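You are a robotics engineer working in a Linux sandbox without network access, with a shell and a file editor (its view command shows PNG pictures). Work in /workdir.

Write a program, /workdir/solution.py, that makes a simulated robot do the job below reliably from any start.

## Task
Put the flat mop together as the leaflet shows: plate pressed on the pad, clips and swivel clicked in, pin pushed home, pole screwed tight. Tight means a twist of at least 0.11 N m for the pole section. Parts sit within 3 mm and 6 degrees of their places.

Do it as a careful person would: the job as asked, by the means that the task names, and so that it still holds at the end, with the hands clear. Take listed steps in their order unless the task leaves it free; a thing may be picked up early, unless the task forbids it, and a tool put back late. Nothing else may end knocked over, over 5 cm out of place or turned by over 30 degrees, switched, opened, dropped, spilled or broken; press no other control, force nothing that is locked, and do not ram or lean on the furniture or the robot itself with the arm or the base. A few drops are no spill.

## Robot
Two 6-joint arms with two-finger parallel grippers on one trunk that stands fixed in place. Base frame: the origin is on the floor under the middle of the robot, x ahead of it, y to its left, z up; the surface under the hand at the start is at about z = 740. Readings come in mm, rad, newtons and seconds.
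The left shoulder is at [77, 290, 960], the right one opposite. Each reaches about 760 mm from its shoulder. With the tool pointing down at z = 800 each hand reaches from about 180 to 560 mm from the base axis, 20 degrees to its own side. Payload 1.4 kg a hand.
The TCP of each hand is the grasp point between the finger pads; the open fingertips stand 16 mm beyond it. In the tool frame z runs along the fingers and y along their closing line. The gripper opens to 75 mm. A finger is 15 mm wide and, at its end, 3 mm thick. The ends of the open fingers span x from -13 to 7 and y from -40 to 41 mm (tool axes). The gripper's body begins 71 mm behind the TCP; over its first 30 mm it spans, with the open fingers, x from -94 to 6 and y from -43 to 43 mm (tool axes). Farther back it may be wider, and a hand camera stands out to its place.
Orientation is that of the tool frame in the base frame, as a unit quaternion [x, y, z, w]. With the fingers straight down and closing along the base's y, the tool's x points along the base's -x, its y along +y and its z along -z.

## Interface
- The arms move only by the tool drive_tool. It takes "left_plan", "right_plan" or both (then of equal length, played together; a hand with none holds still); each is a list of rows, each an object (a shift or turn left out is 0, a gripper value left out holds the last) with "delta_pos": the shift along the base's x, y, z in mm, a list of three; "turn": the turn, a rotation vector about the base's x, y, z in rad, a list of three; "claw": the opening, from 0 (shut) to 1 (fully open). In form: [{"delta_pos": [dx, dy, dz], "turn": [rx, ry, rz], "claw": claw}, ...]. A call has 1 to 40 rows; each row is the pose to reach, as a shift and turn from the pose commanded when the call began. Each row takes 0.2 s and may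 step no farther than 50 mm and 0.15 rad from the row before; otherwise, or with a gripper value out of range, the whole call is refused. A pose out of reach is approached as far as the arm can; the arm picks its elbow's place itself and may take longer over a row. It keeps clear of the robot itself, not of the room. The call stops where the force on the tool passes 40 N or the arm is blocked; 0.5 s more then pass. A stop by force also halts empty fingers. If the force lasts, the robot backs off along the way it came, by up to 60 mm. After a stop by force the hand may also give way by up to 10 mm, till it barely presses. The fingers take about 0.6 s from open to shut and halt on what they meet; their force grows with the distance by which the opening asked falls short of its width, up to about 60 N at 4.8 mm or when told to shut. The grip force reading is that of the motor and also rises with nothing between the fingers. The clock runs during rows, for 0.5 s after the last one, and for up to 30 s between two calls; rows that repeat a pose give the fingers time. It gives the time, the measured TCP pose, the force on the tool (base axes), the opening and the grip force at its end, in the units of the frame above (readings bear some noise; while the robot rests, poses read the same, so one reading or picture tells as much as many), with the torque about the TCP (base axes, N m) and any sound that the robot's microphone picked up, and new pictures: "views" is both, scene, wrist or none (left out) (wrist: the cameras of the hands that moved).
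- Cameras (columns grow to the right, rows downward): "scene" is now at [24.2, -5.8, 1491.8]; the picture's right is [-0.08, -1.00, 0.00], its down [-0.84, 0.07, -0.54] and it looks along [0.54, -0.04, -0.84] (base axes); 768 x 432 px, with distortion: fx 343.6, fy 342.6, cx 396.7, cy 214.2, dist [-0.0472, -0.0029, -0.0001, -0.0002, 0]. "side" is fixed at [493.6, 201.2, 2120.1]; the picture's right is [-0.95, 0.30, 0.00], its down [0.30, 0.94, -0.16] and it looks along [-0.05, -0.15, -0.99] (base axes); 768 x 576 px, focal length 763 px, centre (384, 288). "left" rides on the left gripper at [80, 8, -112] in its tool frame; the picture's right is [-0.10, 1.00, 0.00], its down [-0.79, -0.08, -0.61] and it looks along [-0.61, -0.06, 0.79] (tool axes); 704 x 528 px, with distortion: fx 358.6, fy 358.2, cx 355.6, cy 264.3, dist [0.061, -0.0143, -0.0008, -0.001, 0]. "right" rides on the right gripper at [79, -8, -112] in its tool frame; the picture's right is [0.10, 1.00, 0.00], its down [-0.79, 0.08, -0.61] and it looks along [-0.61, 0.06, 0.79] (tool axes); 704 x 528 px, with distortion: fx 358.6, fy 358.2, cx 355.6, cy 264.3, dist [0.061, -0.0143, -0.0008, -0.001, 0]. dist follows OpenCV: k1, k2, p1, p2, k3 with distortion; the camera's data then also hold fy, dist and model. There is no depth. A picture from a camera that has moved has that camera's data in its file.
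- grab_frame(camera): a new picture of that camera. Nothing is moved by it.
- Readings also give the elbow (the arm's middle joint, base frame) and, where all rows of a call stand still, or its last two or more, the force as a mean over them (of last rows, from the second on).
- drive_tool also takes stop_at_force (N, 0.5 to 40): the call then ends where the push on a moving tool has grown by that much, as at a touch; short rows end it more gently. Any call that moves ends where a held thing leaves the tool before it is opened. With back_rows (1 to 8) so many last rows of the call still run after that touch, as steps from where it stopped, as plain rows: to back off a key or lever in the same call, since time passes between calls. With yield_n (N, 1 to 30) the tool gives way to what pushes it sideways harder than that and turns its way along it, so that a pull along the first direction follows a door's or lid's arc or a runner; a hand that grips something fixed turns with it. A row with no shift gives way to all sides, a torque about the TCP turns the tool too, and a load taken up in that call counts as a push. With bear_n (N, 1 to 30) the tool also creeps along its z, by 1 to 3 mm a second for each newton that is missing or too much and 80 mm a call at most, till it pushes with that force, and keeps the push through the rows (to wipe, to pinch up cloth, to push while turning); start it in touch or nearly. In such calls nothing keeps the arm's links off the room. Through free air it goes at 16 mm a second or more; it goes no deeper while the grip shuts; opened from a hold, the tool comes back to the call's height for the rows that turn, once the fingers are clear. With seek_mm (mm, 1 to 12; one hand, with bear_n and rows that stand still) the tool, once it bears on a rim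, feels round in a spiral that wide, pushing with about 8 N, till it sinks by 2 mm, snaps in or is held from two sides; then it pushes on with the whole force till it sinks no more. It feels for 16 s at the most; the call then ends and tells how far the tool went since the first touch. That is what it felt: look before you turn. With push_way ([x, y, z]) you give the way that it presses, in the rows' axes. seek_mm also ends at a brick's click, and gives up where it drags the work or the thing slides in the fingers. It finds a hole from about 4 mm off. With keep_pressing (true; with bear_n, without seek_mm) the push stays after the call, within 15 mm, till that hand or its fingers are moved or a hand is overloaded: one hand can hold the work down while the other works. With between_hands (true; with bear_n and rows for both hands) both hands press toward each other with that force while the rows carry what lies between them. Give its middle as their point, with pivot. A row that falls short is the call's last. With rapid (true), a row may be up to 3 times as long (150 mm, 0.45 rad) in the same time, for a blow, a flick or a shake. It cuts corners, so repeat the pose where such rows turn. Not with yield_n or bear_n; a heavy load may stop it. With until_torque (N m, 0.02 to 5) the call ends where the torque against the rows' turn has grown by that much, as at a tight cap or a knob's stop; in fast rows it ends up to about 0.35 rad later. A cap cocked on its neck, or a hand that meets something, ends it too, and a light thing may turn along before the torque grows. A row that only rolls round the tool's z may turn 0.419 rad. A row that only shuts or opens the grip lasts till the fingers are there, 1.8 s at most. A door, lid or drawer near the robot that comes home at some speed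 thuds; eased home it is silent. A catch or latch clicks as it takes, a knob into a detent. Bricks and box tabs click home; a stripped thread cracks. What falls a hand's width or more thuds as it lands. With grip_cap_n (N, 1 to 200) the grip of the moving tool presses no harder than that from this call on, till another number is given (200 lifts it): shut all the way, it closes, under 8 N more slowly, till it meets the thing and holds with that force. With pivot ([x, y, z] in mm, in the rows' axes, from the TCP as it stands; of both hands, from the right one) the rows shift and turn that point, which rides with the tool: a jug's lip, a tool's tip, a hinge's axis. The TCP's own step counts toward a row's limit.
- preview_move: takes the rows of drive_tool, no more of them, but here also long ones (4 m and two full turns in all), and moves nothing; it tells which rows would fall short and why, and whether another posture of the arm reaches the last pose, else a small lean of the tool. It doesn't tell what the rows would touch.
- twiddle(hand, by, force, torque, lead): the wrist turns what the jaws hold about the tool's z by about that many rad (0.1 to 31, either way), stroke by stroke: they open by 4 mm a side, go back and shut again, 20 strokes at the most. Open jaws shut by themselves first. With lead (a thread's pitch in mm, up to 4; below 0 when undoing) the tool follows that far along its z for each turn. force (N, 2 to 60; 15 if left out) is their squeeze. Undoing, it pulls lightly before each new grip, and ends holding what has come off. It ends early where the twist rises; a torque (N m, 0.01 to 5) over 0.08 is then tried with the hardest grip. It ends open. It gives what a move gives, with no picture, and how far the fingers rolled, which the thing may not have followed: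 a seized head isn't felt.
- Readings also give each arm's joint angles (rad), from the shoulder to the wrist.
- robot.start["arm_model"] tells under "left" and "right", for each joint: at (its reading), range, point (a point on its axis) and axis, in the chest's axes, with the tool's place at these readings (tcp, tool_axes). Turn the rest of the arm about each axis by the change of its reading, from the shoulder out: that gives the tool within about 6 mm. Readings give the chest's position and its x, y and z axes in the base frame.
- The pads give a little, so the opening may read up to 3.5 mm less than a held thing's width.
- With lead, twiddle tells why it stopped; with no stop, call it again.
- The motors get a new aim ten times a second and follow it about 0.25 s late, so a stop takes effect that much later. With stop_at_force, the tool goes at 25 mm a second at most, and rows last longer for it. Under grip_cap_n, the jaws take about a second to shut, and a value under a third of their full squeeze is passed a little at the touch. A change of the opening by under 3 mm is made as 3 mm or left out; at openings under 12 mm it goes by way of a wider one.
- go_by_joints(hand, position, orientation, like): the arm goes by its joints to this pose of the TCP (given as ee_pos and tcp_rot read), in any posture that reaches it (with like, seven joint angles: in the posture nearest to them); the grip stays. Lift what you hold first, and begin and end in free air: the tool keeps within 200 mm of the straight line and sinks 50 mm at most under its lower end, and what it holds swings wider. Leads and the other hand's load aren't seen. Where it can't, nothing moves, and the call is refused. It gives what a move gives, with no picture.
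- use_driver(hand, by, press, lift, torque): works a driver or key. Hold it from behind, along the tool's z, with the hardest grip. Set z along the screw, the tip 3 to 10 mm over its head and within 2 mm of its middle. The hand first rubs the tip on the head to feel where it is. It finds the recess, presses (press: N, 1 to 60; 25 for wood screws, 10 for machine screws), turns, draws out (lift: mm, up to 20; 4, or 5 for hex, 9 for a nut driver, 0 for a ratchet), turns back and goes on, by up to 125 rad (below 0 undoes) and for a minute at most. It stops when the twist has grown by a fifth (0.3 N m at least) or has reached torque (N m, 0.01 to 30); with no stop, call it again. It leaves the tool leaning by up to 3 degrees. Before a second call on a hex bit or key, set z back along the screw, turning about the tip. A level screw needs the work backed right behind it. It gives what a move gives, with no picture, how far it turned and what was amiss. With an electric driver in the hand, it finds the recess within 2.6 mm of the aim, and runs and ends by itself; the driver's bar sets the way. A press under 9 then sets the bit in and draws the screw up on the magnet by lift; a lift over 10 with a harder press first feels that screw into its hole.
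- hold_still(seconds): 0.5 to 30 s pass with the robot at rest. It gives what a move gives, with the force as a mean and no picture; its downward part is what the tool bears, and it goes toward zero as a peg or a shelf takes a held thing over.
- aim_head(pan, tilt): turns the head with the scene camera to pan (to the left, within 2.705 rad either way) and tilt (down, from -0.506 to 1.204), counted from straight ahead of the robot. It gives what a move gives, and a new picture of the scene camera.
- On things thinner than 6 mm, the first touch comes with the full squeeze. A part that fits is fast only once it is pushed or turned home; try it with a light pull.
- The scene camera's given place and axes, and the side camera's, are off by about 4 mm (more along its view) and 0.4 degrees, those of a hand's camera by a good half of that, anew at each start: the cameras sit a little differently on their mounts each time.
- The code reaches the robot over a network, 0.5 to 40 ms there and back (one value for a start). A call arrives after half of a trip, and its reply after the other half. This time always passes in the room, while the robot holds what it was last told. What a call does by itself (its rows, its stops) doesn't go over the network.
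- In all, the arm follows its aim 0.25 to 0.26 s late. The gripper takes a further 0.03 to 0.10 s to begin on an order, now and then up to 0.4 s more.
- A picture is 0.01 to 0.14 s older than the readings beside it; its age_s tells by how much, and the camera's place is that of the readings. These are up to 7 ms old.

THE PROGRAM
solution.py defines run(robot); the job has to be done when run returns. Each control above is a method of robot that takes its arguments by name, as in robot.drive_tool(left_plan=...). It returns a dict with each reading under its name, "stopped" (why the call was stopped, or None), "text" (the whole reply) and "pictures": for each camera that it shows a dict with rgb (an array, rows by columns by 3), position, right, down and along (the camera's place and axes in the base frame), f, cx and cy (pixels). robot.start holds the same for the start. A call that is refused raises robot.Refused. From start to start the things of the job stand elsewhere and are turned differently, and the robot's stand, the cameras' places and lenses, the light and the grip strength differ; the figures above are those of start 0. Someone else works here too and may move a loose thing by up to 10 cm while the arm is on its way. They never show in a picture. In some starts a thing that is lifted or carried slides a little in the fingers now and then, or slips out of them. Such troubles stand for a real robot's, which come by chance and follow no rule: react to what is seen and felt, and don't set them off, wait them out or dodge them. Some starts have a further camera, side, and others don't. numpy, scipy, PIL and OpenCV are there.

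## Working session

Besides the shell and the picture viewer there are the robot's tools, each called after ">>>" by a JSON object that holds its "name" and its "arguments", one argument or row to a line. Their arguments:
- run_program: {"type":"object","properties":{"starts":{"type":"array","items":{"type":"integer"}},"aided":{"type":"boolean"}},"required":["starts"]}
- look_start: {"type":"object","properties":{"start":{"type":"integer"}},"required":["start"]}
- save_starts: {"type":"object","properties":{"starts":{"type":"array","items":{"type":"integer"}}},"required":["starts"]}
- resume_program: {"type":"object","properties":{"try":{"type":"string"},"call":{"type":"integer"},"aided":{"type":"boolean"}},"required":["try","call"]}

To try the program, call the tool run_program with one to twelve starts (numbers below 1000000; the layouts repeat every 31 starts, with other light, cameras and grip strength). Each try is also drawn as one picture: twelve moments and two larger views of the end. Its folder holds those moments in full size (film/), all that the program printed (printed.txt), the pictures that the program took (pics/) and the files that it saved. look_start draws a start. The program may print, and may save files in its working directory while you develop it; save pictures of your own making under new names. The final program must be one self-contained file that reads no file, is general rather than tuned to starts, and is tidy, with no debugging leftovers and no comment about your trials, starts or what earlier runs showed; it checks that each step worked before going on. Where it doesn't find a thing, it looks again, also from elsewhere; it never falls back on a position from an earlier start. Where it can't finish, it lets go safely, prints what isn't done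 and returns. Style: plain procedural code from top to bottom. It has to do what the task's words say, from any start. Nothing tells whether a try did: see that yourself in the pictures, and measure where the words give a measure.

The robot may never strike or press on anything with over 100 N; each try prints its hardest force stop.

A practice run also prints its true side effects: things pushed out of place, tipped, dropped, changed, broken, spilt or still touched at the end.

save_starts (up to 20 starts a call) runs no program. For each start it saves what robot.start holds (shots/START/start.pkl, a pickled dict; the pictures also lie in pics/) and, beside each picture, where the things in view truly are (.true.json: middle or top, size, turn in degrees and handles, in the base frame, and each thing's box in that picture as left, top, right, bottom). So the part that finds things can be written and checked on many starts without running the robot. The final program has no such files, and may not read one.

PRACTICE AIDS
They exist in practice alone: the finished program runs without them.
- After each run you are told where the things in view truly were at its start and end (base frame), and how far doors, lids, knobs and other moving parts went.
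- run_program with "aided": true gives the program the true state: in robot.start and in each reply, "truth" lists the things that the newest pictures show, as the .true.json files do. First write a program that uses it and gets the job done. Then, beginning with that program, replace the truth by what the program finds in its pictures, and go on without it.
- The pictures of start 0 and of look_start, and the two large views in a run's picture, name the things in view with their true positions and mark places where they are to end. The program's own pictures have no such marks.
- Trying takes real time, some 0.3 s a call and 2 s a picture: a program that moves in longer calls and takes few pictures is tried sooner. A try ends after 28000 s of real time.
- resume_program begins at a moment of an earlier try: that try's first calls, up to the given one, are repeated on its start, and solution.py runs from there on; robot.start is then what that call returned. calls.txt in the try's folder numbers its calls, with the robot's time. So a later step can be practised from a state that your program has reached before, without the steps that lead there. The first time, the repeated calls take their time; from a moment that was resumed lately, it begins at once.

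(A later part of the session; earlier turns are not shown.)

```bash
cd /workdir; cat src/a_kin.py src/b_shapes.py src/b_parts.py
```

```text
import math
import time

import cv2
import numpy as np
from scipy.linalg import block_diag
from scipy.spatial import ConvexHull
from scipy.spatial.transform import Rotation

UP = np.array([0.0, 0.0, 1.0])
EX = np.array([1.0, 0.0, 0.0])
EY = np.array([0.0, 1.0, 0.0])
HANDS = ("left", "right")
SIDE = {"left": 1.0, "right": -1.0}
OTHER = {"left": "right", "right": "left"}
TABLE = 740.0
S = {}


class Trouble(Exception):
    """A step went wrong; it may be tried again after a fresh look."""


# ---------------------------------------------------------------- geometry


def unit(v):
    return np.asarray(v, float) / np.linalg.norm(v)


def rot(v):
    return cv2.Rodrigues(np.asarray(v, float))[0]


def rotvec(R):
    return Rotation.from_matrix(R[:3, :3]).as_rotvec()


def spin(axis, angle):
    """Rotation matrices about the x, y or z axis (0, 1, 2) for one angle or an array of them."""
    angle = np.asarray(angle, float)
    i, j = (axis + 1) % 3, (axis + 2) % 3
    R = np.zeros(angle.shape + (3, 3))
    R[..., axis, axis] = 1
    R[..., i, i] = R[..., j, j] = np.cos(angle)
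    R[..., j, i] = np.sin(angle)
    R[..., i, j] = -R[..., j, i]
    return R


def pose(R=None, p=None):
    R, p = np.eye(3) if R is None else np.asarray(R), np.zeros(3) if p is None else np.asarray(p)
    T = np.zeros(np.broadcast_shapes(R.shape[:-2], p.shape[:-1]) + (4, 4))
    T[..., :3, :3], T[..., :3, 3], T[..., 3, 3] = R, p, 1
    return T


def inv(T):
    R = np.swapaxes(T[..., :3, :3], -1, -2)
    return pose(R, -(R @ T[..., :3, 3:])[..., 0])


def apply(T, points):
    return np.asarray(points, float) @ T[:3, :3].T + T[:3, 3]


def shifted(T, d):
    return pose(T[..., :3, :3], T[..., :3, 3] + d)


def turned(T, v, about):
    R = rot(v)
    return pose(R @ T[:3, :3], about + R @ (T[:3, 3] - about))


def twist(T, T0):
    return np.r_[T[:3, 3] - T0[:3, 3], rotvec(T[:3, :3] @ T0[:3, :3].T)]


def nudged(T, d):
    return pose(rot(d[3:]) @ T[:3, :3], T[:3, 3] + d[:3])


def heading(T):
    return math.atan2(T[1, 0], T[0, 0])


def level(T, z):
    return pose(spin(2, heading(T)), (T[0, 3], T[1, 3], z))


def wrap(a, period=2 * math.pi):
    return (a + period / 2) % period - period / 2


def tilt_of(T):
    return math.acos(min(1.0, max(-1.0, T[2, 2])))


def skew(v):
    return np.array([[0, -v[2], v[1]], [v[2], 0, -v[0]], [-v[1], v[0], 0]])


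def frame(z, y):
    z = unit(z)
    x = unit(np.cross(y, z))
    return np.column_stack([x, np.cross(z, x), z])


# ---------------------------------------------------------------- arm kinematics
# An arm's calibration: base shift (0-2, mm), base lean (3-4), joint offsets (5-10), and the sag of the
# shoulder, elbow and wrist (11-13).

SHOULDER_OUT, UPPER_ARM, WRIST_DROP = 20.0, 264.0, 74.0
FOREARM, FOREARM_ANGLE = math.hypot(245, 60), math.atan2(60, 245)
WRIST_TO_TCP = np.array([44.0, 0.0, 166.3])
TOOL_DOWN = np.diag([-1.0, 1.0, -1.0])
Q_LOW = np.array([-1.9, -1.2, 0.25, -1.536, 0.3, -2.059])
Q_HIGH = np.array([1.75, 1.9, 2.85, 1.536, 2.84, 2.059])
STIFFNESS = np.array([80.0, 80.0, 80.0, 10.0, 10.0, 10.0])
FRICTION = np.radians([0.2, 0.55, 0.4, 0.27, 0.35, 0.35])


def arm_base(hand):
    return np.array([60.0, 300.0 * SIDE[hand], 960.0])


def chain(hand, q):
    """Shoulder, elbow, pitch joint and wrist centre of the nominal arm, and its tool pose."""
    s = SIDE[hand]
    R = spin(2, -s * q[..., 0])
    shoulder = arm_base(hand) + R[..., 0] * SHOULDER_OUT
    R = R @ spin(1, q[..., 1])
    elbow = shoulder + R[..., 2] * UPPER_ARM
    R = R @ spin(1, q[..., 2] - math.pi / 2)
    pitch = elbow + R @ (245.0, 0.0, 60.0)
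    R = R @ spin(1, q[..., 3] - math.pi / 2)
    wrist = pitch - R[..., 2] * WRIST_DROP
    R = R @ spin(0, s * (q[..., 4] - math.pi / 2)) @ spin(2, s * q[..., 5]) @ TOOL_DOWN
    return shoulder, elbow, pitch, wrist, pose(R, wrist + R @ WRIST_TO_TCP)


def nominal_joints(hand, T):
    """The elbow-up joint angles of the nominal arm for tool poses, and whether it is long enough."""
    s = SIDE[hand]
    w = T[..., :3, 3] - T[..., :3, :3] @ WRIST_TO_TCP - arm_base(hand)
    azimuth = np.arctan2(w[..., 1], w[..., 0])
    M = spin(2, -azimuth) @ T[..., :3, :3] @ TOOL_DOWN
    pitch = np.arctan2(M[..., 0, 2], M[..., 2, 2])
    r = np.hypot(w[..., 0], w[..., 1]) - SHOULDER_OUT + WRIST_DROP * np.sin(pitch)
    h = w[..., 2] + WRIST_DROP * np.cos(pitch)
    d = np.clip(np.hypot(r, h), 60, UPPER_ARM + FOREARM - 0.01)
    q1 = np.arctan2(r, h) - np.arccos((d * d + UPPER_ARM ** 2 - FOREARM ** 2) / (2 * d * UPPER_ARM))
    q2 = np.arccos((d * d - UPPER_ARM ** 2 - FOREARM ** 2) / (2 * FOREARM * UPPER_ARM)) + FOREARM_ANGLE
    q = np.stack([-s * azimuth, q1, q2, wrap(pitch - q1 - q2 + math.pi),
                  math.pi / 2 - s * np.arcsin(np.clip(M[..., 1, 2], -1, 1)), s * np.arctan2(M[..., 1, 0], M[..., 1, 1])], -1)
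    return q, (d > 61) & (d < UPPER_ARM + FOREARM - 5)


def joint_error(q, c):
    """How far the links truly stand from the motors' readings: offsets and sag under their own weight."""
    pitch, side = q[..., 1] + q[..., 2] + q[..., 3] - math.pi, q[..., 4] - math.pi / 2
    wrist = -np.sin(pitch) * (1 + 0.5 * np.cos(side))
    elbow = 4.6 * np.sin(q[..., 1] + q[..., 2] - FOREARM_ANGLE) + wrist
    zero = np.zeros_like(pitch)
    return c[5:11] + np.stack([zero, c[11] * (elbow + 8.2 * np.sin(q[..., 1]) - 8.5), c[12] * (elbow - 4.5), c[13] * wrist,
                               -0.5 * c[13] * np.sin(side) * np.cos(pitch), zero], -1)


def base_error(hand, c):
    return shifted(turned(np.eye(4), (c[3], c[4], 0), arm_base(hand)), c[:3])


def calibration(hand, x=None):
    return (S["x"] if x is None else x)[14 * HANDS.index(hand):][:14]


def tool_at(hand, q, x=None):
    """Where the tool truly is at these joint readings."""
    c = calibration(hand, x)
    return base_error(hand, c) @ chain(hand, q + joint_error(q, c))[4]


def joints_for(hand, T, margin=0.04):
    """The joint readings at which the tool truly has these poses, and whether the arm can take them."""
    c = calibration(hand)
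    true, ok = nominal_joints(hand, inv(base_error(hand, c)) @ T)
    q = true - joint_error(true - joint_error(true, c), c)
    return q, ok & (q > Q_LOW + margin).all(-1) & (q < Q_HIGH - margin).all(-1) & (q[..., 2] > 0.45)


def softness(hand, q, way):
    """How many mm the tool gives along a way for each newton, for an array of joint readings."""
    slopes = (chain(hand, q[:, None] + 1e-4 * np.eye(6))[4][..., :3, 3] - chain(hand, q[:, None])[4][..., :3, 3]) @ way / 1e-4
    return (slopes ** 2 / STIFFNESS).sum(1) / 1000


def jacobian(hand, q):
    T = tool_at(hand, q)
    return np.array([twist(U, T) for U in tool_at(hand, q + 1e-5 * np.eye(6))]).T / 1e-5


# ---------------------------------------------------------------- shapes
# A shape is a set of convex solids and of edge samples. An edge sample has a core point, a tangent,
# a rounding radius, the normals of its two faces and a kind.

OUTLINE, BARREL, RIM, BORDER = 0, 1, 2, 3


def hull(points):
    h = ConvexHull(np.asarray(points, float))
    return {"points": h.points[h.vertices], "planes": np.unique(h.equations.round(4), axis=0)}


def block(low, high):
    return hull([(x, y, z) for x in (low[0], high[0]) for y in (low[1], high[1]) for z in (low[2], high[2])])


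def samples(a, b, gap):
    a, b = np.asarray(a, float), np.asarray(b, float)
    n = max(1, round(np.linalg.norm(b - a) / gap))
    return a + (b - a) * (0.5 + np.arange(n)[:, None]) / n


def edge(a, b, n1, n2, radius, kind, gap):
    t = unit(np.subtract(b, a))
    return [np.r_[p, t, n1, n2, radius, kind] for p in samples(a, b, gap)]


def box(low, high, bevel=0.0, corner=0.0, gap=2.0):
    """A box with rounded edges; `corner` leaves the rounded upright corners of a slab out."""
    low, high, E = np.array(low, float), np.array(high, float), np.eye(3)
    edges = []
    for k in range(2 if corner else 3):
        i, j = (k + 1) % 3, (k + 2) % 3
        for si in (-1, 1):
            for sj in (-1, 1):
                a, b = low + max(bevel, corner) + 0.5, high - max(bevel, corner) - 0.5
                a[i] = b[i] = high[i] - bevel if si > 0 else low[i] + bevel
                a[j] = b[j] = high[j] - bevel if sj > 0 else low[j] + bevel
                edges += edge(a, b, si * E[i], sj * E[j], bevel, OUTLINE, gap)
    return edges, [block(low + 0.3 * bevel, high - 0.3 * bevel)]


def rim(centre, half_x, half_y, inward, gap=2.0, kind=RIM):
    """The edges of a level rectangle where a bright top face ends and something darker (or bluer) begins."""
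    edges = []
    for n, t, d, w in ((EX, EY, half_x, half_y), (EY, EX, half_y, half_x)):
        for s in (-1, 1):
            c = np.asarray(centre, float) + s * d * n
            edges += edge(c - (w - 1.2) * t, c + (w - 1.2) * t, UP, -s * n if inward else s * n, 0, kind, gap)
    return edges, []


def ring(centre, axis, radius, kind, count, bevel=0.0):
    F = frame(axis, (0.6, 0.64, 0.48))
    edges = []
    for a in np.arange(count) * 2 * math.pi / count:
        out = F @ (math.cos(a), math.sin(a), 0)
        p = np.asarray(centre, float) + (radius - bevel) * out - bevel * F[:, 2]
        edges.append(np.r_[p, np.cross(F[:, 2], out), F[:, 2], -out if kind == RIM else out, bevel, kind])
    return edges, []


def cylinder(a, b, radius, ends=(1, 1), bevel=0.5, gap=2.0):
    a, b = np.array(a, float), np.array(b, float)
    t = unit(b - a)
    edges = [e for s in (1, -1) for e in edge((a + t, b - t)[::s][0], (a + t, b - t)[::s][1], t, t, radius, BARREL, gap)]
    for c, n, wanted in ((a, -t, ends[0]), (b, t, ends[1])):
        if wanted:
            edges += ring(c, n, radius, OUTLINE, 32, bevel)[0]
    F = frame(t, (0.6, 0.64, 0.48))
    round_ = [F @ (math.cos(k * math.pi / 8), math.sin(k * math.pi / 8), 0) * radius for k in range(16)]
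    return edges, [hull([c + o for c in (a, b) for o in round_])]


def cone(low, high, r0, r1):
    turns = np.arange(16) * math.pi / 8
    return [], [hull([(r * math.cos(a), r * math.sin(a), z) for r, z in ((r0, low), (r1, high)) for a in turns])]


def shape(colour, *pieces, bare=()):
    """`bare` solids belong to the thing but don't have its colour."""
    E, painted = np.array([e for p in pieces for e in p[0]]), [s for p in pieces for s in p[1]]
    return {"colour": colour, "painted": painted, "solids": painted + list(bare), "core": E[:, :3], "tangent": E[:, 3:6],
            "n1": E[:, 6:9], "n2": E[:, 9:12], "radius": E[:, 12], "kind": E[:, 13]}


# The parts (mm). Upright parts have their origin in the middle of their foot; the pin has it where its
# shaft, which points along y, leaves the head.
PAD_TOP, PLATE_TOP, BOSS_TOP, SLOT_AT, HOLE_AT = 9.0, 11.0, 24.0, 135.0, 39.0
FORMS = {
    "pad": shape("white", box((-175, -57.5, 0), (175, 57.5, PAD_TOP), gap=8), rim((0, 0, PAD_TOP), 165, 47.5, False, 3, BORDER)),
    "plate": shape("teal", box((-165, -47.5, 0), (165, 47.5, PLATE_TOP), 0.5, 8, gap=4),
                   ([], [block((-24.3, -20.3, PLATE_TOP), (24.3, 20.3, BOSS_TOP))]),
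                   rim((SLOT_AT, 0, PLATE_TOP), 7.5, 22.4, True), rim((-SLOT_AT, 0, PLATE_TOP), 7.5, 22.4, True),
                   rim((0, 0, BOSS_TOP), 17.4, 13.4, True), rim((0, 0, BOSS_TOP), 24.3, 20.3, False)),
    "clip": shape("grey", box((-13, -31, 7.7), (13, 31, 22), 3), box((-7, -22, 0), (7, 22, 9), 0.5)),
    "fork": shape("grey", box((-17, -13, 0), (17, 13, 24), 1.5), box((-17, 6.5, 24), (17, 13, 51), 1),
                  box((-17, -13, 24), (17, -6.5, 51), 1), ring((0, 13, HOLE_AT), EY, 4.3, RIM, 16),
                  ring((0, -13, HOLE_AT), -EY, 4.3, RIM, 16)),
    "socket": shape("teal", box((-13, -6, 0), (13, 6, 28), 0.5), cone(28, 40, 7, 14.5), ring((0, 0, 84), UP, 9.2, RIM, 24),
                    cylinder((0, 0, 40), (0, 0, 84), 14.5, (0, 1), 0.8), ring((0, 6, 14), EY, 4.2, RIM, 16),
                    ring((0, -6, 14), -EY, 4.2, RIM, 16)),
    "pin": shape("red", box((-8, -21, -8), (8, 0, 8), 2), cylinder((0, 0, 0), (0, 32, 0), 4, (0, 1), 2)),
    "pole": shape("teal", cylinder((0, 0, 226), (0, 0, 266), 14), cylinder((0, 0, 20), (0, 0, 45), 12, (0, 0)),
                  bare=cylinder((0, 0, 0), (0, 0, 226), 11)[1]),
    "holder": shape("wood", box((-75, -40, 0), (75, 40, 36), 1, gap=5)),
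    "leaflet": shape("paper", (edge((-205, -92, 0), (205, -92, 0), -EY, -UP, 0, OUTLINE, 10),
                               [hull([(x, y, z) for x in (-210, 210) for y, z in ((-92, 0), (-85, 0), (60, 262), (64, 258))])]),
                     bare=[hull([(x, y, z) for x in (-205, 205) for y, z in ((-85, 0), (97, 0), (64, 258))])]),
}

# The ways in which each thing can rest, as turns from upright, the likeliest first.
QUARTER = math.pi / 2
RESTS = {"clip": [np.eye(3), spin(1, 1.03), spin(1, QUARTER), spin(1, math.pi)], "socket": [np.eye(3), spin(0, QUARTER), spin(1, QUARTER)],
         "fork": [spin(0, QUARTER), np.eye(3), spin(1, QUARTER), spin(0, math.pi)], "pole": [np.eye(3), spin(0, QUARTER)],
         "pin": [np.eye(3), spin(0, -0.17), spin(0, QUARTER)]}


def kind_of(name):
    return name.rstrip("12")


def form_of(name):
    return FORMS[kind_of(name)]


def corners_of(name):
    return np.vstack([s["points"] for s in form_of(name)["solids"]])


def middle_of(name):
    corners = corners_of(name)
    return (corners.min(0) + corners.max(0)) / 2


def twins(name, T):
    """The poses in which a thing looks just as it does in this one."""
    turns = spin(1, np.arange(4) * QUARTER) if name == "pin" else spin(2, np.arange(0, 2 * math.pi, math.pi / (18 if name == "pole" else 1)))
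    return T @ pose(turns)


def nearest_twin(name, T, like):
    return max(twins(name, T), key=lambda U: np.trace(U[:3, :3].T @ like[:3, :3]))


def rests_of(name):
    return RESTS.get(kind_of(name), [np.eye(3)])


def rest_like(name, T):
    """The way of resting that is nearest to this pose; the pose's own turn if the thing leans on something."""
    match, R = max((((twins(name, T)[:, 2, :3] @ R[2]).max(), R) for R in rests_of(name)), key=lambda m: m[0])
    return R if match > 0.98 else T[:3, :3]


def foot_of(name, R):
    """How far a thing turned like this reaches below its origin."""
    form = form_of(name)
    outline = form["kind"] == OUTLINE
    return max(-(corners_of(name) @ R[2]).min(), (form["radius"] - form["core"] @ R[2])[outline].max())


def finger_edges(hand):
    """The outline of the open fingers as the hand's own camera sees it, in the tool frame."""
    edges, to_camera, s0 = [], unit((1, 0, -1)), -SIDE[hand]
    lines = [((6.15, s0 * -23.5, -63.8), (6.15, s0 * -8.5, -63.8), UP, 14), ((6.15, s0 * -2, -66), (6.15, s0 * -2, -72), s0 * EY, 6)]
    for s in (-1, 1):
        tip, neck, root = (6.54, s * 40.24, 14.66), (6.54, s * 44.98, -12.14), (6.54, s * 58.43, -44.43)
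        a, b, c, d = ((x, s * 37.5, z) for x, z in ((6.54, 14.66), (-4.48, 14.66), (-16.63, 1.3), (-36.91, -30)))
        lines += [(tip, neck, s * EY, 12), (neck, root, s * EY, 20), (a, b, -s * EY, 5), (b, c, -s * EY, 10),
                  (c, d, -s * EY, 14), ((6.54, s * 38, 14.66), (6.54, s * 39.74, 14.66), UP, 3)]
    for a, b, out, count in lines:
        a, b = np.array(a), np.array(b)
        edges += [np.r_[a + (b - a) * k, unit(b - a), to_camera, out, 0, RIM] for k in np.linspace(0.12, 0.88, count)]
    return shape("dark", (edges, []))


def gripper_pieces(hand, opening):
    """The corners of the convex pieces of a gripper, in the tool frame."""
    sections = ((15, -4.6, 2.8), (1.3, -16.7, 5.2), (-12, -25.5, 7.5), (-47, -48, 22.5), (-57, -55, 25), (-72, -64, 25))
    pieces, h, s0 = [], opening / 2, -SIDE[hand]
    for s in (-1, 1):
        for part in (sections[:3], sections[2:]):
            pieces.append([(x, s * (h + y), z) for z, far, thick in part for x in (6.6, far) for y in (0, thick)])
    for xs, ys, zs in (((-12, 6.3), (-s0 * (h + 25), s0 * (36 - h)), (-76, -63.5)), ((-94, -10), (-47, 47), (-101, -64)),
                       ((-20, 3), (-47, 47), (-101, -75))):
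        pieces.append([(x, y, z) for x in xs for y in ys for z in zs])
    return [np.array(p, float) for p in pieces]
```

```bash
cd /workdir; cat src/c_plan.py src/e_robot.py
```

```text
# ---------------------------------------------------------------- clearance and routes

SHELF = block((-90, -430, 795), (160, 430, 862))
FIXTURES = [SHELF, block((-40, -40, 860), (40, 40, 1500)), block((900, -900, 0), (1100, 900, 2000))]
CRUISE = 812.0


def hand_balls(hand, opening):
    """Balls (x, y, z, radius) that cover a gripper, in the tool frame. The first 40 are its fingers."""
    rows = ((13.7, 1.6, (-3, 1, 5)), (6, 2.2, (-10, -3, 4.4)), (-4, 3.2, (-17, -10, -3, 3.4)), (-17, 5.5, (-23, -15, -7, 1)),
            (-35, 9, (-31, -17, -2.5)), (-54, 12.5, (-41, -23, -6)))
    balls = [(x, s * (opening / 2 + r), z, r) for s in (-1, 1) for z, r, xs in rows for x in xs]
    wide = max(47, opening / 2 + 25)
    balls += [(x, y * (wide - 14), z, 19) for x in (-80, -56, -32, -8) for y in (-1, -0.33, 0.33, 1) for z in (-78, -90)]
    balls += [(x, s * (wide - 4), -68, 7) for x in (-90, 2) for s in (-1, 1)]
    balls += [(-44, 0, z, 38) for z in (-115, -140, -166)]
    balls += [(87, 8 * SIDE[hand], -120, 28)] + [(x, 6 * SIDE[hand], -128, 14) for x in (58, 34, 10)]
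    return np.array(balls, float)


def load_balls(name, grip):
    """Balls that cover a held part, in the tool frame."""
    points = form_of(name)["core"]
    points = points[np.unique(np.round(points / 10), axis=0, return_index=True)[1]]
    radius = {"pole": 14, "socket": 9}.get(name, 2)
    if name == "pole":
        points = samples((0, 0, 6), (0, 0, 260), 12)
    elif name == "plate":
        drop = PAD_TOP if "pad" in S["seat"] else 0
        points = np.array([(x, y, 2 - drop) for x in np.linspace(-173, 173, 15) for y in np.linspace(-56, 56, 5)])
    return np.column_stack([apply(grip, points), np.full(len(points), radius)])


def arm_balls(hand, q, local):
    """The balls of a gripper and of its arm's links for an array of joint readings."""
    c = calibration(hand)
    shoulder, elbow, pitch, wrist, T = chain(hand, q + joint_error(q, c))
    links = [(pitch + wrist) / 2] + [pitch + (elbow - pitch) * k for k in np.linspace(0, 1, 7)]
    links += [elbow + (shoulder - elbow) * k for k in np.linspace(0.17, 1, 6)]
    centres = np.concatenate([local[:, :3] @ T[:, :3, :3].transpose(0, 2, 1) + T[:, None, :3, 3], np.stack(links, 1)], 1)
    return apply(base_error(hand, c), centres), np.r_[local[:, 3], 46, 46, [36] * 5, 50, [36] * 5, 45]


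def obstacles(skip=()):
    found = [(s["planes"], s["points"]) for s in FIXTURES]
    for name, T in S["at"].items():
        if name not in skip and not ("plate" in skip and name in S["seat"]):
            for s in form_of(name)["solids"]:
                N = s["planes"][:, :3] @ T[:3, :3].T
                found.append((np.column_stack([N, s["planes"][:, 3] - N @ T[:3, 3]]), apply(T, s["points"])))
    return found


def gaps(centres, radii, things, near=45.0):
    """The least distance between each set of balls and some convex things, up to `near`."""
    least = np.full(len(centres), near)
    low, high = (centres - radii[:, None]).min(1) - near, (centres + radii[:, None]).max(1) + near
    for planes, points in things:
        close = np.flatnonzero((low < points.max(0)).all(1) & (high > points.min(0)).all(1))
        if len(close):
            d = (centres[close].astype(np.float32) @ planes[:, :3].T.astype(np.float32) + planes[:, 3].astype(np.float32)).max(2)
            least[close] = np.minimum(least[close], (d - radii).min(1))
    return least


def ball_gaps(a, radii_a, b, radii_b):
    d2 = (a * a).sum(-1)[..., None] + (b * b).sum(-1)[..., None, :] - 2 * a @ np.swapaxes(b, -1, -2)
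    return (np.sqrt(np.maximum(d2, 0)) - radii_a[:, None] - radii_b).min((-1, -2))


def clearance(hand, q, opening, load=None, skip=(), floor=TABLE, alone=False):
    """How far an arm and its load stay from everything else, for an array of joint readings."""
    q = np.atleast_2d(q)
    local = hand_balls(hand, opening)
    count = len(local)
    if load is not None:
        local, skip = np.vstack([local, load_balls(*load)]), (*skip, load[0])
    centres, radii = arm_balls(hand, q, local)
    moving, bulky = slice(0, -5), np.r_[40:count]
    least = np.minimum(gaps(centres[:, moving], radii[moving], obstacles(skip)), (centres[..., 2] - radii).min(1) - floor)
    T = chain(hand, q)[4]
    unbent = local[:count, :3] @ T[:, :3, :3].transpose(0, 2, 1) + T[:, None, :3, 3]
    least = np.minimum(least, gaps(unbent, radii[:count] + 10, [(SHELF["planes"], SHELF["points"])]))
    column = arm_base(hand) + calibration(hand)[:3] - np.outer((0, 40, 80), UP)
    own = np.concatenate([centres[:, -5:], np.broadcast_to(column, (len(q), 3, 3))], 1)
    least = np.minimum(least, ball_gaps(centres[:, :len(local)], radii[:len(local)], own, np.r_[radii[-5:], 45, 45, 45]))
    if not alone:
        other = OTHER[hand]
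        theirs, their_radii = arm_balls(other, S["q"][other][None], hand_balls(other, S["opening"][other])[::-2])
        close = np.flatnonzero(ball_gaps(centres[:, bulky[-7:]], radii[bulky[-7:]], theirs[0], their_radii) < 330)
        least[close] = np.minimum(least[close], ball_gaps(centres[close], radii, theirs[0], their_radii) - 4)
    return least


def between(a, b, step=0.03):
    return np.linspace(a, b, max(2, math.ceil(np.abs((b - a) * (1, 1, 1, 0.7, 0.6, 0.5)).max() / step) + 1))


def straight(hand, A, B, step=8.0):
    """The joint readings along a straight line of the tool, or None."""
    d = twist(B, A)
    n = math.ceil(max(1, np.linalg.norm(d[:3]) / step, np.linalg.norm(d[3:]) / 0.05))
    q, ok = joints_for(hand, np.array([nudged(A, d * k / n) for k in range(n + 1)]), 0.0)
    return q if ok.all() and np.abs(np.diff(q, axis=0)).max() < 0.3 else None


def link(hand, a, b):
    """From one posture to another; a hand with a load keeps to a straight line if it can."""
    q = between(a, b)
    if S["load"][hand] and len(q) > 2:
        T = tool_at(hand, q)
        line, ok = joints_for(hand, pose(T[:, :3, :3], np.linspace(T[0, :3, 3], T[-1, :3, 3], len(q))), 0.0)
        if ok[1:-1].all() and np.abs(np.diff(line, axis=0)).max() < 0.12:
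            return np.vstack([a, line[1:-1], b])
    return q


def detour(hand, a, b, spread):
    """A random posture round the way from a to b; with a load, one at about the height of its ends."""
    rng, share = S["rng"], S["rng"].random()
    q = np.clip(a + (b - a) * share + rng.normal(0, 0.25 + 0.6 * spread, (40, 6)), Q_LOW + 0.1, Q_HIGH - 0.1)
    q[:, 2] = np.maximum(q[:, 2], 0.6)
    if not S["load"][hand]:
        return q[0]
    A, B = tool_at(hand, np.array([a, b]))[:, :3, 3]
    shifts = np.column_stack([rng.normal(0, 50 + 120 * spread, (40, 2)), rng.uniform(0, 30 + 200 * spread, 40)])
    near, ok = joints_for(hand, pose(tool_at(hand, q)[:, :3, :3], A + (B - A) * share + shifts), 0.08)
    return near[ok.argmax()] if ok.any() else q[0]


def connect(hand, a, b, free, tries):
    """Corner postures of a free way from a to b (two trees grown toward each other), or None."""
    if free(link(hand, a, b)).all():
        return [a, b]
    trees = [([a], [-1]), ([b], [-1])]
    for attempt in range(tries):
        goal, arrived = detour(hand, a, b, attempt / tries), False
        for nodes, parents in trees[::1 if attempt % 2 else -1]:
            nearest = int(np.linalg.norm(np.array(nodes) - goal, axis=1).argmin())
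            way = link(hand, nodes[nearest], goal)
            count = int(np.cumprod(free(way)).sum())
            arrived = count == len(way)
            if count < 2 or (count < 5 and not arrived):
                arrived = False
                break
            goal = way[count - 1 if arrived else count - 3]
            nodes.append(goal)
            parents.append(nearest)
        if arrived:
            halves = []
            for nodes, parents in trees:
                branch = [len(nodes) - 1]
                for _ in nodes:
                    if parents[branch[-1]] >= 0:
                        branch.append(parents[branch[-1]])
                halves.append([nodes[k] for k in branch])
            corners, kept, at = halves[0][::-1] + halves[1][1:], [a], 0
            for _ in corners:
                if at < len(corners) - 1:
                    at = next(k for k in range(len(corners) - 1, at, -1)
                              if k == at + 1 or free(link(hand, corners[at], corners[k])).all())
                    kept.append(corners[at])
            if all(free(link(hand, p, r)).all() for p, r in zip(kept, kept[1:])):
                return kept
    return None


def table_margin(points):
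    """How far inside the table's outline these points lie."""
    T, half = S["table"]
    return (half - np.abs(apply(inv(T), points)[..., :2])).min(-1)


def route(hand, goal, opening):
    """Joint readings along a clear way to a posture: up, across and down again. A load stays low and over the table."""
    start, load = S["q"][hand], S["load"][hand]

    def room(q, floor=TABLE):
        return clearance(hand, q, opening, load, floor=floor)

    def rise(q, height):
        T, least = tool_at(hand, q), min(6.0, room(q)[0]) - 1.5
        local = np.vstack([hand_balls(hand, opening)] + ([load_balls(*load)] if load else []))
        missing = height - (apply(T, local[:, :3])[:, 2] - local[:, 3]).min()
        for way in (UP, -T[:3, 2], unit(UP + 0.5 * EX), unit(UP - 0.5 * T[:3, 2] * (1, 1, 0))):
            up = straight(hand, T, shifted(T, way * max(missing, 0) / max(way[2], 0.5)))
            if up is not None and room(up).min() > least:
                return up
        return q[None]

    direct = link(hand, start, goal)
    if np.linalg.norm(tool_at(hand, direct)[:, :3, 3] - tool_at(hand, goal)[:3, 3], axis=1).max() < 90:
        gap = room(direct)
        if gap.min() > min(10.0, gap[0] - 1, gap[-1] - 1):
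            return direct
    ways = [(CRUISE + 14, 22, 100, 40), (CRUISE + 14, 10, 60, 120), (CRUISE + 70, 10, 40, 120), (TABLE, 10, 0, 150), (TABLE, 6, -500, 250)]
    if load:
        ways = [(height, 15, 100, tries) for tries in (0, 40) for height in (TABLE + 45, CRUISE + 5, CRUISE + 40)] + ways[1:]
    for height, margin, inside, tries in ways:
        up, down, floor = rise(start, height), rise(goal, height)[::-1], max(TABLE, min(height, CRUISE + 14) - 26)
        ends = np.array([up[-1], down[0]])
        spare, tips = room(ends, floor), tool_at(hand, ends)[:, :3, 3]

        def free(q):
            from_ends = np.linalg.norm(q[:, None] - ends, axis=2)
            wrist, T = chain(hand, q)[3] - arm_base(hand), tool_at(hand, q)
            ahead = wrist[:, 0] * np.cos(q[:, 0]) - SIDE[hand] * wrist[:, 1] * np.sin(q[:, 0])
            ok = (room(q, floor) > np.minimum(margin, (np.minimum(spare, margin) - 1 + 25 * from_ends).min(1))) & (ahead > 70) & (wrist[:, 2] < 420)
            if load and inside > -500:
                ok &= (table_margin(T[:, :3, 3]) > min(inside, table_margin(tips).min() - 10)) & (T[:, 2, 3] < tips[:, 2].max() + 170 - inside)
            return ok

        corners = connect(hand, ends[0], ends[1], free, tries) if spare.min() > -3 or floor == TABLE else None
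        if corners:
            note('route', height, margin, inside, len(corners)) if load else None
            return np.vstack([up] + [link(hand, p, r) for p, r in zip(corners, corners[1:])] + [down])
    raise Trouble(f"no clear way for the {hand} arm")


# ---------------------------------------------------------------- moving the arms
# The arms are commanded by joint angles, which are turned into rows of the nominal tool pose.


def call(control, **arguments):
    reply = getattr(S["robot"], control)(**arguments)
    take_readings(reply)
    return reply


def read_pose(reply, hand):
    return pose(Rotation.from_quat(reply[hand + "_tcp_rot"]).as_matrix(), reply[hand + "_ee_pos"])


def take_readings(reply):
    for hand in HANDS:
        if hand + "_ee_pos" in reply:
            S["read"][hand] = read_pose(reply, hand)
            S["q"][hand] = (np.delete(reply[hand + "_joint angles"], 2) + nominal_joints(hand, S["read"][hand])[0]) / 2
            S["opening"][hand] = reply[hand + "_opening"]
            S["force"][hand] = np.array(reply[hand + "_contact_force"])
            S["torque"][hand] = np.array(reply[hand + "_wrist_torque"])
            if S["load"][hand]:
                put(S["load"][hand][0], tool(hand) @ S["load"][hand][1])
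    S["sounds"] += [str(reply["heard"])] if reply.get("heard") else []


def put(name, T):
    """Note where a thing is; what sits on the plate goes with it."""
    S["at"][name] = T
    if name == "plate":
        for part, seat in S["seat"].items():
            S["at"][part] = T @ seat


def holder_of(name):
    return next((hand for hand in HANDS if S["load"][hand] and S["load"][hand][0] == name), None)


def tool(hand):
    return tool_at(hand, S["q"][hand])


def send(plans, **options):
    """Play joint rows {hand: (rows, opening)}; an opening of None holds the grip."""
    length = max(len(rows) for rows, _ in plans.values())
    for first in range(0, length, 40):
        arguments, ends = {}, {}
        for hand, (rows, opening) in plans.items():
            part = np.asarray(rows)[np.minimum(np.arange(first, min(first + 40, length)), len(rows) - 1)]
            steps = [twist(T, S["aim"][hand]) for T in chain(hand, part)[4]]
            grip = {} if opening is None else {"claw": float(np.clip(opening / 75, 0, 1))}
            arguments[hand + "_plan"] = [{"delta_pos": d[:3].tolist(), "turn": d[3:].tolist(), **grip} for d in steps]
            ends[hand] = part[-1]
        reply = call("drive_tool", **arguments, **options)
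        short = [str(value) for key, value in reply.items() if "out of reach" in key]
        for hand in plans:
            S["cmd"][hand] = S["q"][hand] if reply["stopped"] or short else ends[hand]
            S["aim"][hand] = chain(hand, S["cmd"][hand])[4]
        if reply["stopped"] or short:
            raise Trouble(reply["stopped"] or short[0])


def timed(hand, path, speed):
    """Rows that follow a joint path from the present command at `speed` mm a row, easing in and out."""
    path = np.vstack([S["cmd"][hand], path])
    path = np.vstack([between(a, b, 0.02) for a, b in zip(path, path[1:])])
    T = chain(hand, path)[4]
    turn = np.arccos(np.clip((np.einsum("nij,nij->n", T[1:, :3, :3], T[:-1, :3, :3]) - 1) / 2, -1, 1))
    cost = np.maximum(np.linalg.norm(np.diff(T[:, :3, 3], axis=0), axis=1) / speed, turn / min(0.14, speed / 250))
    length = np.r_[0, np.cumsum(np.maximum(cost, np.abs(np.diff(path, axis=0)).max(1) / 0.16) + 1e-9)]
    n = math.ceil(length[-1] + 1.5)
    pace = np.minimum(1, 0.4 * np.minimum(np.arange(1, n + 1), np.arange(n, 0, -1)))
    if pace.sum() < length[-1]:
        pace = np.insert(pace, n // 2, 1.0)
    at = np.cumsum(pace) * length[-1] / pace.sum()
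    return np.column_stack([np.interp(at, length, path[:, j]) for j in range(6)])


def follow(hand, path, speed=40.0, opening=None, rest=0):
    rows = timed(hand, path, speed)
    send({hand: (np.vstack([rows] + [rows[-1]] * rest), opening)})


WEIGHTS = {"plate": 2.0, "pole": 0.8}
PARK = np.array([-1.5, -0.25, 1.5, 1.25, math.pi / 2, 0.0])


def park(hand):
    S["busy"].discard(hand)
    if np.abs(S["q"][hand] - PARK).max() > 0.1:
        follow(hand, route(hand, PARK, S["opening"][hand]), 42.0)


def travel(hand, goal, opening=None):
    """Go to a posture by a clear way; the other arm makes room first, unless it has work there."""
    if OTHER[hand] not in S["busy"]:
        park(OTHER[hand])
    path = route(hand, goal, max(S["opening"][hand], opening or 0))
    follow(hand, led(hand, path), 28.0 if S["load"][hand] else 42.0, opening, rest=1)
    if np.linalg.norm(tool(hand)[:3, 3] - tool_at(hand, goal)[:3, 3]) > 25:
        raise Trouble(f"the {hand} arm didn't get to its place")


def give(hand, q, force, moment=(0, 0, 0)):
    """How far the joints' command has to lead for the tool to push (N) and twist (N m) like this."""
    return jacobian(hand, q).T @ np.r_[np.asarray(force) / 1000, moment] / STIFFNESS


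def sag(hand, q):
    return give(hand, q, UP * WEIGHTS.get(S["load"][hand][0], 0.0)) if S["load"][hand] else np.zeros(6)


def led(hand, path):
    """Commands that make the joints follow a path in spite of their friction and the load."""
    lift, last, rows = sag(hand, path[-1]), S["q"][hand], []
    lag = np.clip(S["cmd"][hand] - last - lift, -1.4 * FRICTION, 1.4 * FRICTION)
    for q in path:
        moving = np.abs(q - last) > 0.007
        lag, last = np.where(moving, 0.85 * np.sign(q - last) * FRICTION, lag), np.where(moving, q, last)
        rows.append(q + lift + lag)
    return np.array(rows)


def posture(hand, T):
    q, ok = joints_for(hand, T, 0.0)
    if not ok:
        raise Trouble(f"out of the {hand} arm's reach")
    return q


def miss(hand, T):
    return np.linalg.norm(twist(T, tool(hand)) * (1, 1, 0.6, 40, 40, 40))


def slide(hand, T, speed=10.0, opening=None, free=True):
    """Move the tool along a straight line."""
    path = straight(hand, tool(hand), T, speed)
    if path is None:
        raise Trouble(f"no straight way for the {hand} arm")
    if len(path) > 2:
        path = np.insert(path, -1, 0.3 * path[-2] + 0.7 * path[-1], axis=0)
    send({hand: (led(hand, path[1:]), opening)})
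    if free and miss(hand, T) > 14:
        raise Trouble(f"something is in the {hand} hand's way")


def reach(hand, T, tolerance=0.7, tries=8, speed=10.0):
    """Bring the tool to a pose in free air, correcting by the readings."""
    if miss(hand, T) > 3.5:
        slide(hand, T, speed)
    goal = posture(hand, T)
    rest = goal + sag(hand, goal)
    for _ in range(tries):
        if miss(hand, T) < tolerance:
            break
        aim = np.clip(S["cmd"][hand] + 0.85 * (goal - S["q"][hand]), rest - 3 * FRICTION, rest + 3 * FRICTION)
        send({hand: (np.linspace(S["cmd"][hand], np.clip(aim, Q_LOW + 0.005, Q_HIGH - 0.005), 3)[1:], None)})
    return miss(hand, T)


def advance(hand, shift, rows=2):
    """Move the command on by a small shift, leaving the joints' lag as it is."""
    step = posture(hand, shifted(tool(hand), shift)) - S["q"][hand]
    send({hand: (np.linspace(S["cmd"][hand], S["cmd"][hand] + step, rows + 1)[1:], None)})


def close_in(hand, T, way, tolerance):
    """Bring the tool along a straight way to just short of a pose; whenever it strays, it starts anew."""
    lead = np.zeros(3)
    for attempt in range(8):
        if attempt or (T[:3, 3] - tool(hand)[:3, 3]) @ way < 11:
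            slide(hand, shifted(T, lead - 17 * way))
        slide(hand, shifted(T, lead - 6.5 * way), 4.0)
        for _ in range(8):
            off = T[:3, 3] - tool(hand)[:3, 3]
            aside = off - (off @ way) * way
            if np.linalg.norm(aside) > tolerance + 0.04 * attempt ** 2 + 0.2 * max(0, off @ way - 4):
                break
            if off @ way < 3:
                note('close_in', attempt, aside, off @ way)
                return
            advance(hand, 2 * way + 0.5 * aside)
        lead += aside / (attempt + 1.5)
    raise Trouble(f"the {hand} hand doesn't keep its line")


def set_grip(hand, opening, **options):
    send({hand: (np.array([S["cmd"][hand]] * 3), opening)}, **options)


def lean(hand, T, force, moment=(0, 0, 0), ramp=4.0, hold=2):
    """The rows that ask for a pose and, on top of it, a push (N) and a twist (N m) at the tool's point."""
    q = posture(hand, T)
    lead = give(hand, q, force, moment)
    d = twist(*chain(hand, np.array([q + lead, q]))[4])
    lead /= max(1, np.linalg.norm(d[:3]) / 125, np.linalg.norm(d[3:]) / 0.33)
    goal = np.clip(q + sag(hand, q) + lead + np.clip(lead, -FRICTION, FRICTION), Q_LOW + 0.005, Q_HIGH - 0.005)
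    A, B = chain(hand, np.array([S["cmd"][hand], goal]))[4]
    d = twist(B, A)
    count = math.ceil(max(1, np.linalg.norm(d[:3]) / (2 * ramp), np.linalg.norm(d[3:]) / (0.015 * ramp)))
    return np.vstack([np.linspace(S["cmd"][hand], goal, count + 1)[1:]] + [goal] * hold)


def press(hand, T, force, moment=(0, 0, 0), ramp=4.0, hold=2):
    send({hand: (lean(hand, T, force, moment, ramp, hold), None)})


def clear_the_view():
    """Raise both hands above everything and swing the arms out to the sides."""
    for stage in ("up", "out"):
        plans = {}
        for hand in HANDS:
            T = tool(hand)
            if stage == "up":
                out = unit((T[:3, 3] - arm_base(hand)) * (1, 1, 0))
                goal = turned(shifted(T, UP * (1085 - T[2, 3])), np.cross(out, UP) * 0.6, T[:3, 3] * (1, 1, 0) + 1085 * UP)
                d = twist(goal, T)
                path = joints_for(hand, np.array([nudged(T, d * np.r_[[k] * 3, [k ** 1.5] * 3]) for k in np.linspace(0.1, 1, 10)]))[0]
                path = np.clip(path, Q_LOW + 0.02, Q_HIGH - 0.02)
            else:
                path = [np.r_[S["q"][hand][0], PARK[1:]], PARK]
            plans[hand] = (timed(hand, path, 40.0), 75.0)
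        send(plans)


def begin(robot):
    degree = math.radians(1)
    mean = np.r_[0, 0, 0, np.array([0, -0.3, 0, 0.35, 0.3, 0, 0, 0, 0.03, 0.02, 0.7]) * degree]
    spread = np.diag(np.r_[1, 1, 1, np.array([0.2, 0.3, 0.6, 0.5, 0.5, 2.5, 2.5, 2, 0.03, 0.06, 0.2]) * degree] ** 2)
    shared = np.diag(np.r_[10, 10, 1.5, np.zeros(11)] ** 2)
    S.clear()
    S.update(robot=robot, at={}, seat={}, sounds=[], seen=set(), upset=set(), busy=set(), rng=np.random.default_rng(0), table=(pose(None, (450, 0, TABLE)), np.array([200.0, 450.0])),
             x=np.r_[mean, mean, 0, 0, 0], P=block_diag(np.block([[spread + shared, shared], [shared, spread + shared]]), np.eye(3)),
             **{key: {} for key in ("read", "q", "opening", "force", "torque", "gain", "mount", "used", "width")},
             load=dict.fromkeys(HANDS))
    take_readings(robot.start)
    S["aim"], S["cmd"] = dict(S["read"]), dict(S["q"])
    for hand in HANDS:
        S["mount"][hand] = inv(S["read"][hand]) @ camera_pose(robot.start["pictures"][hand])
```

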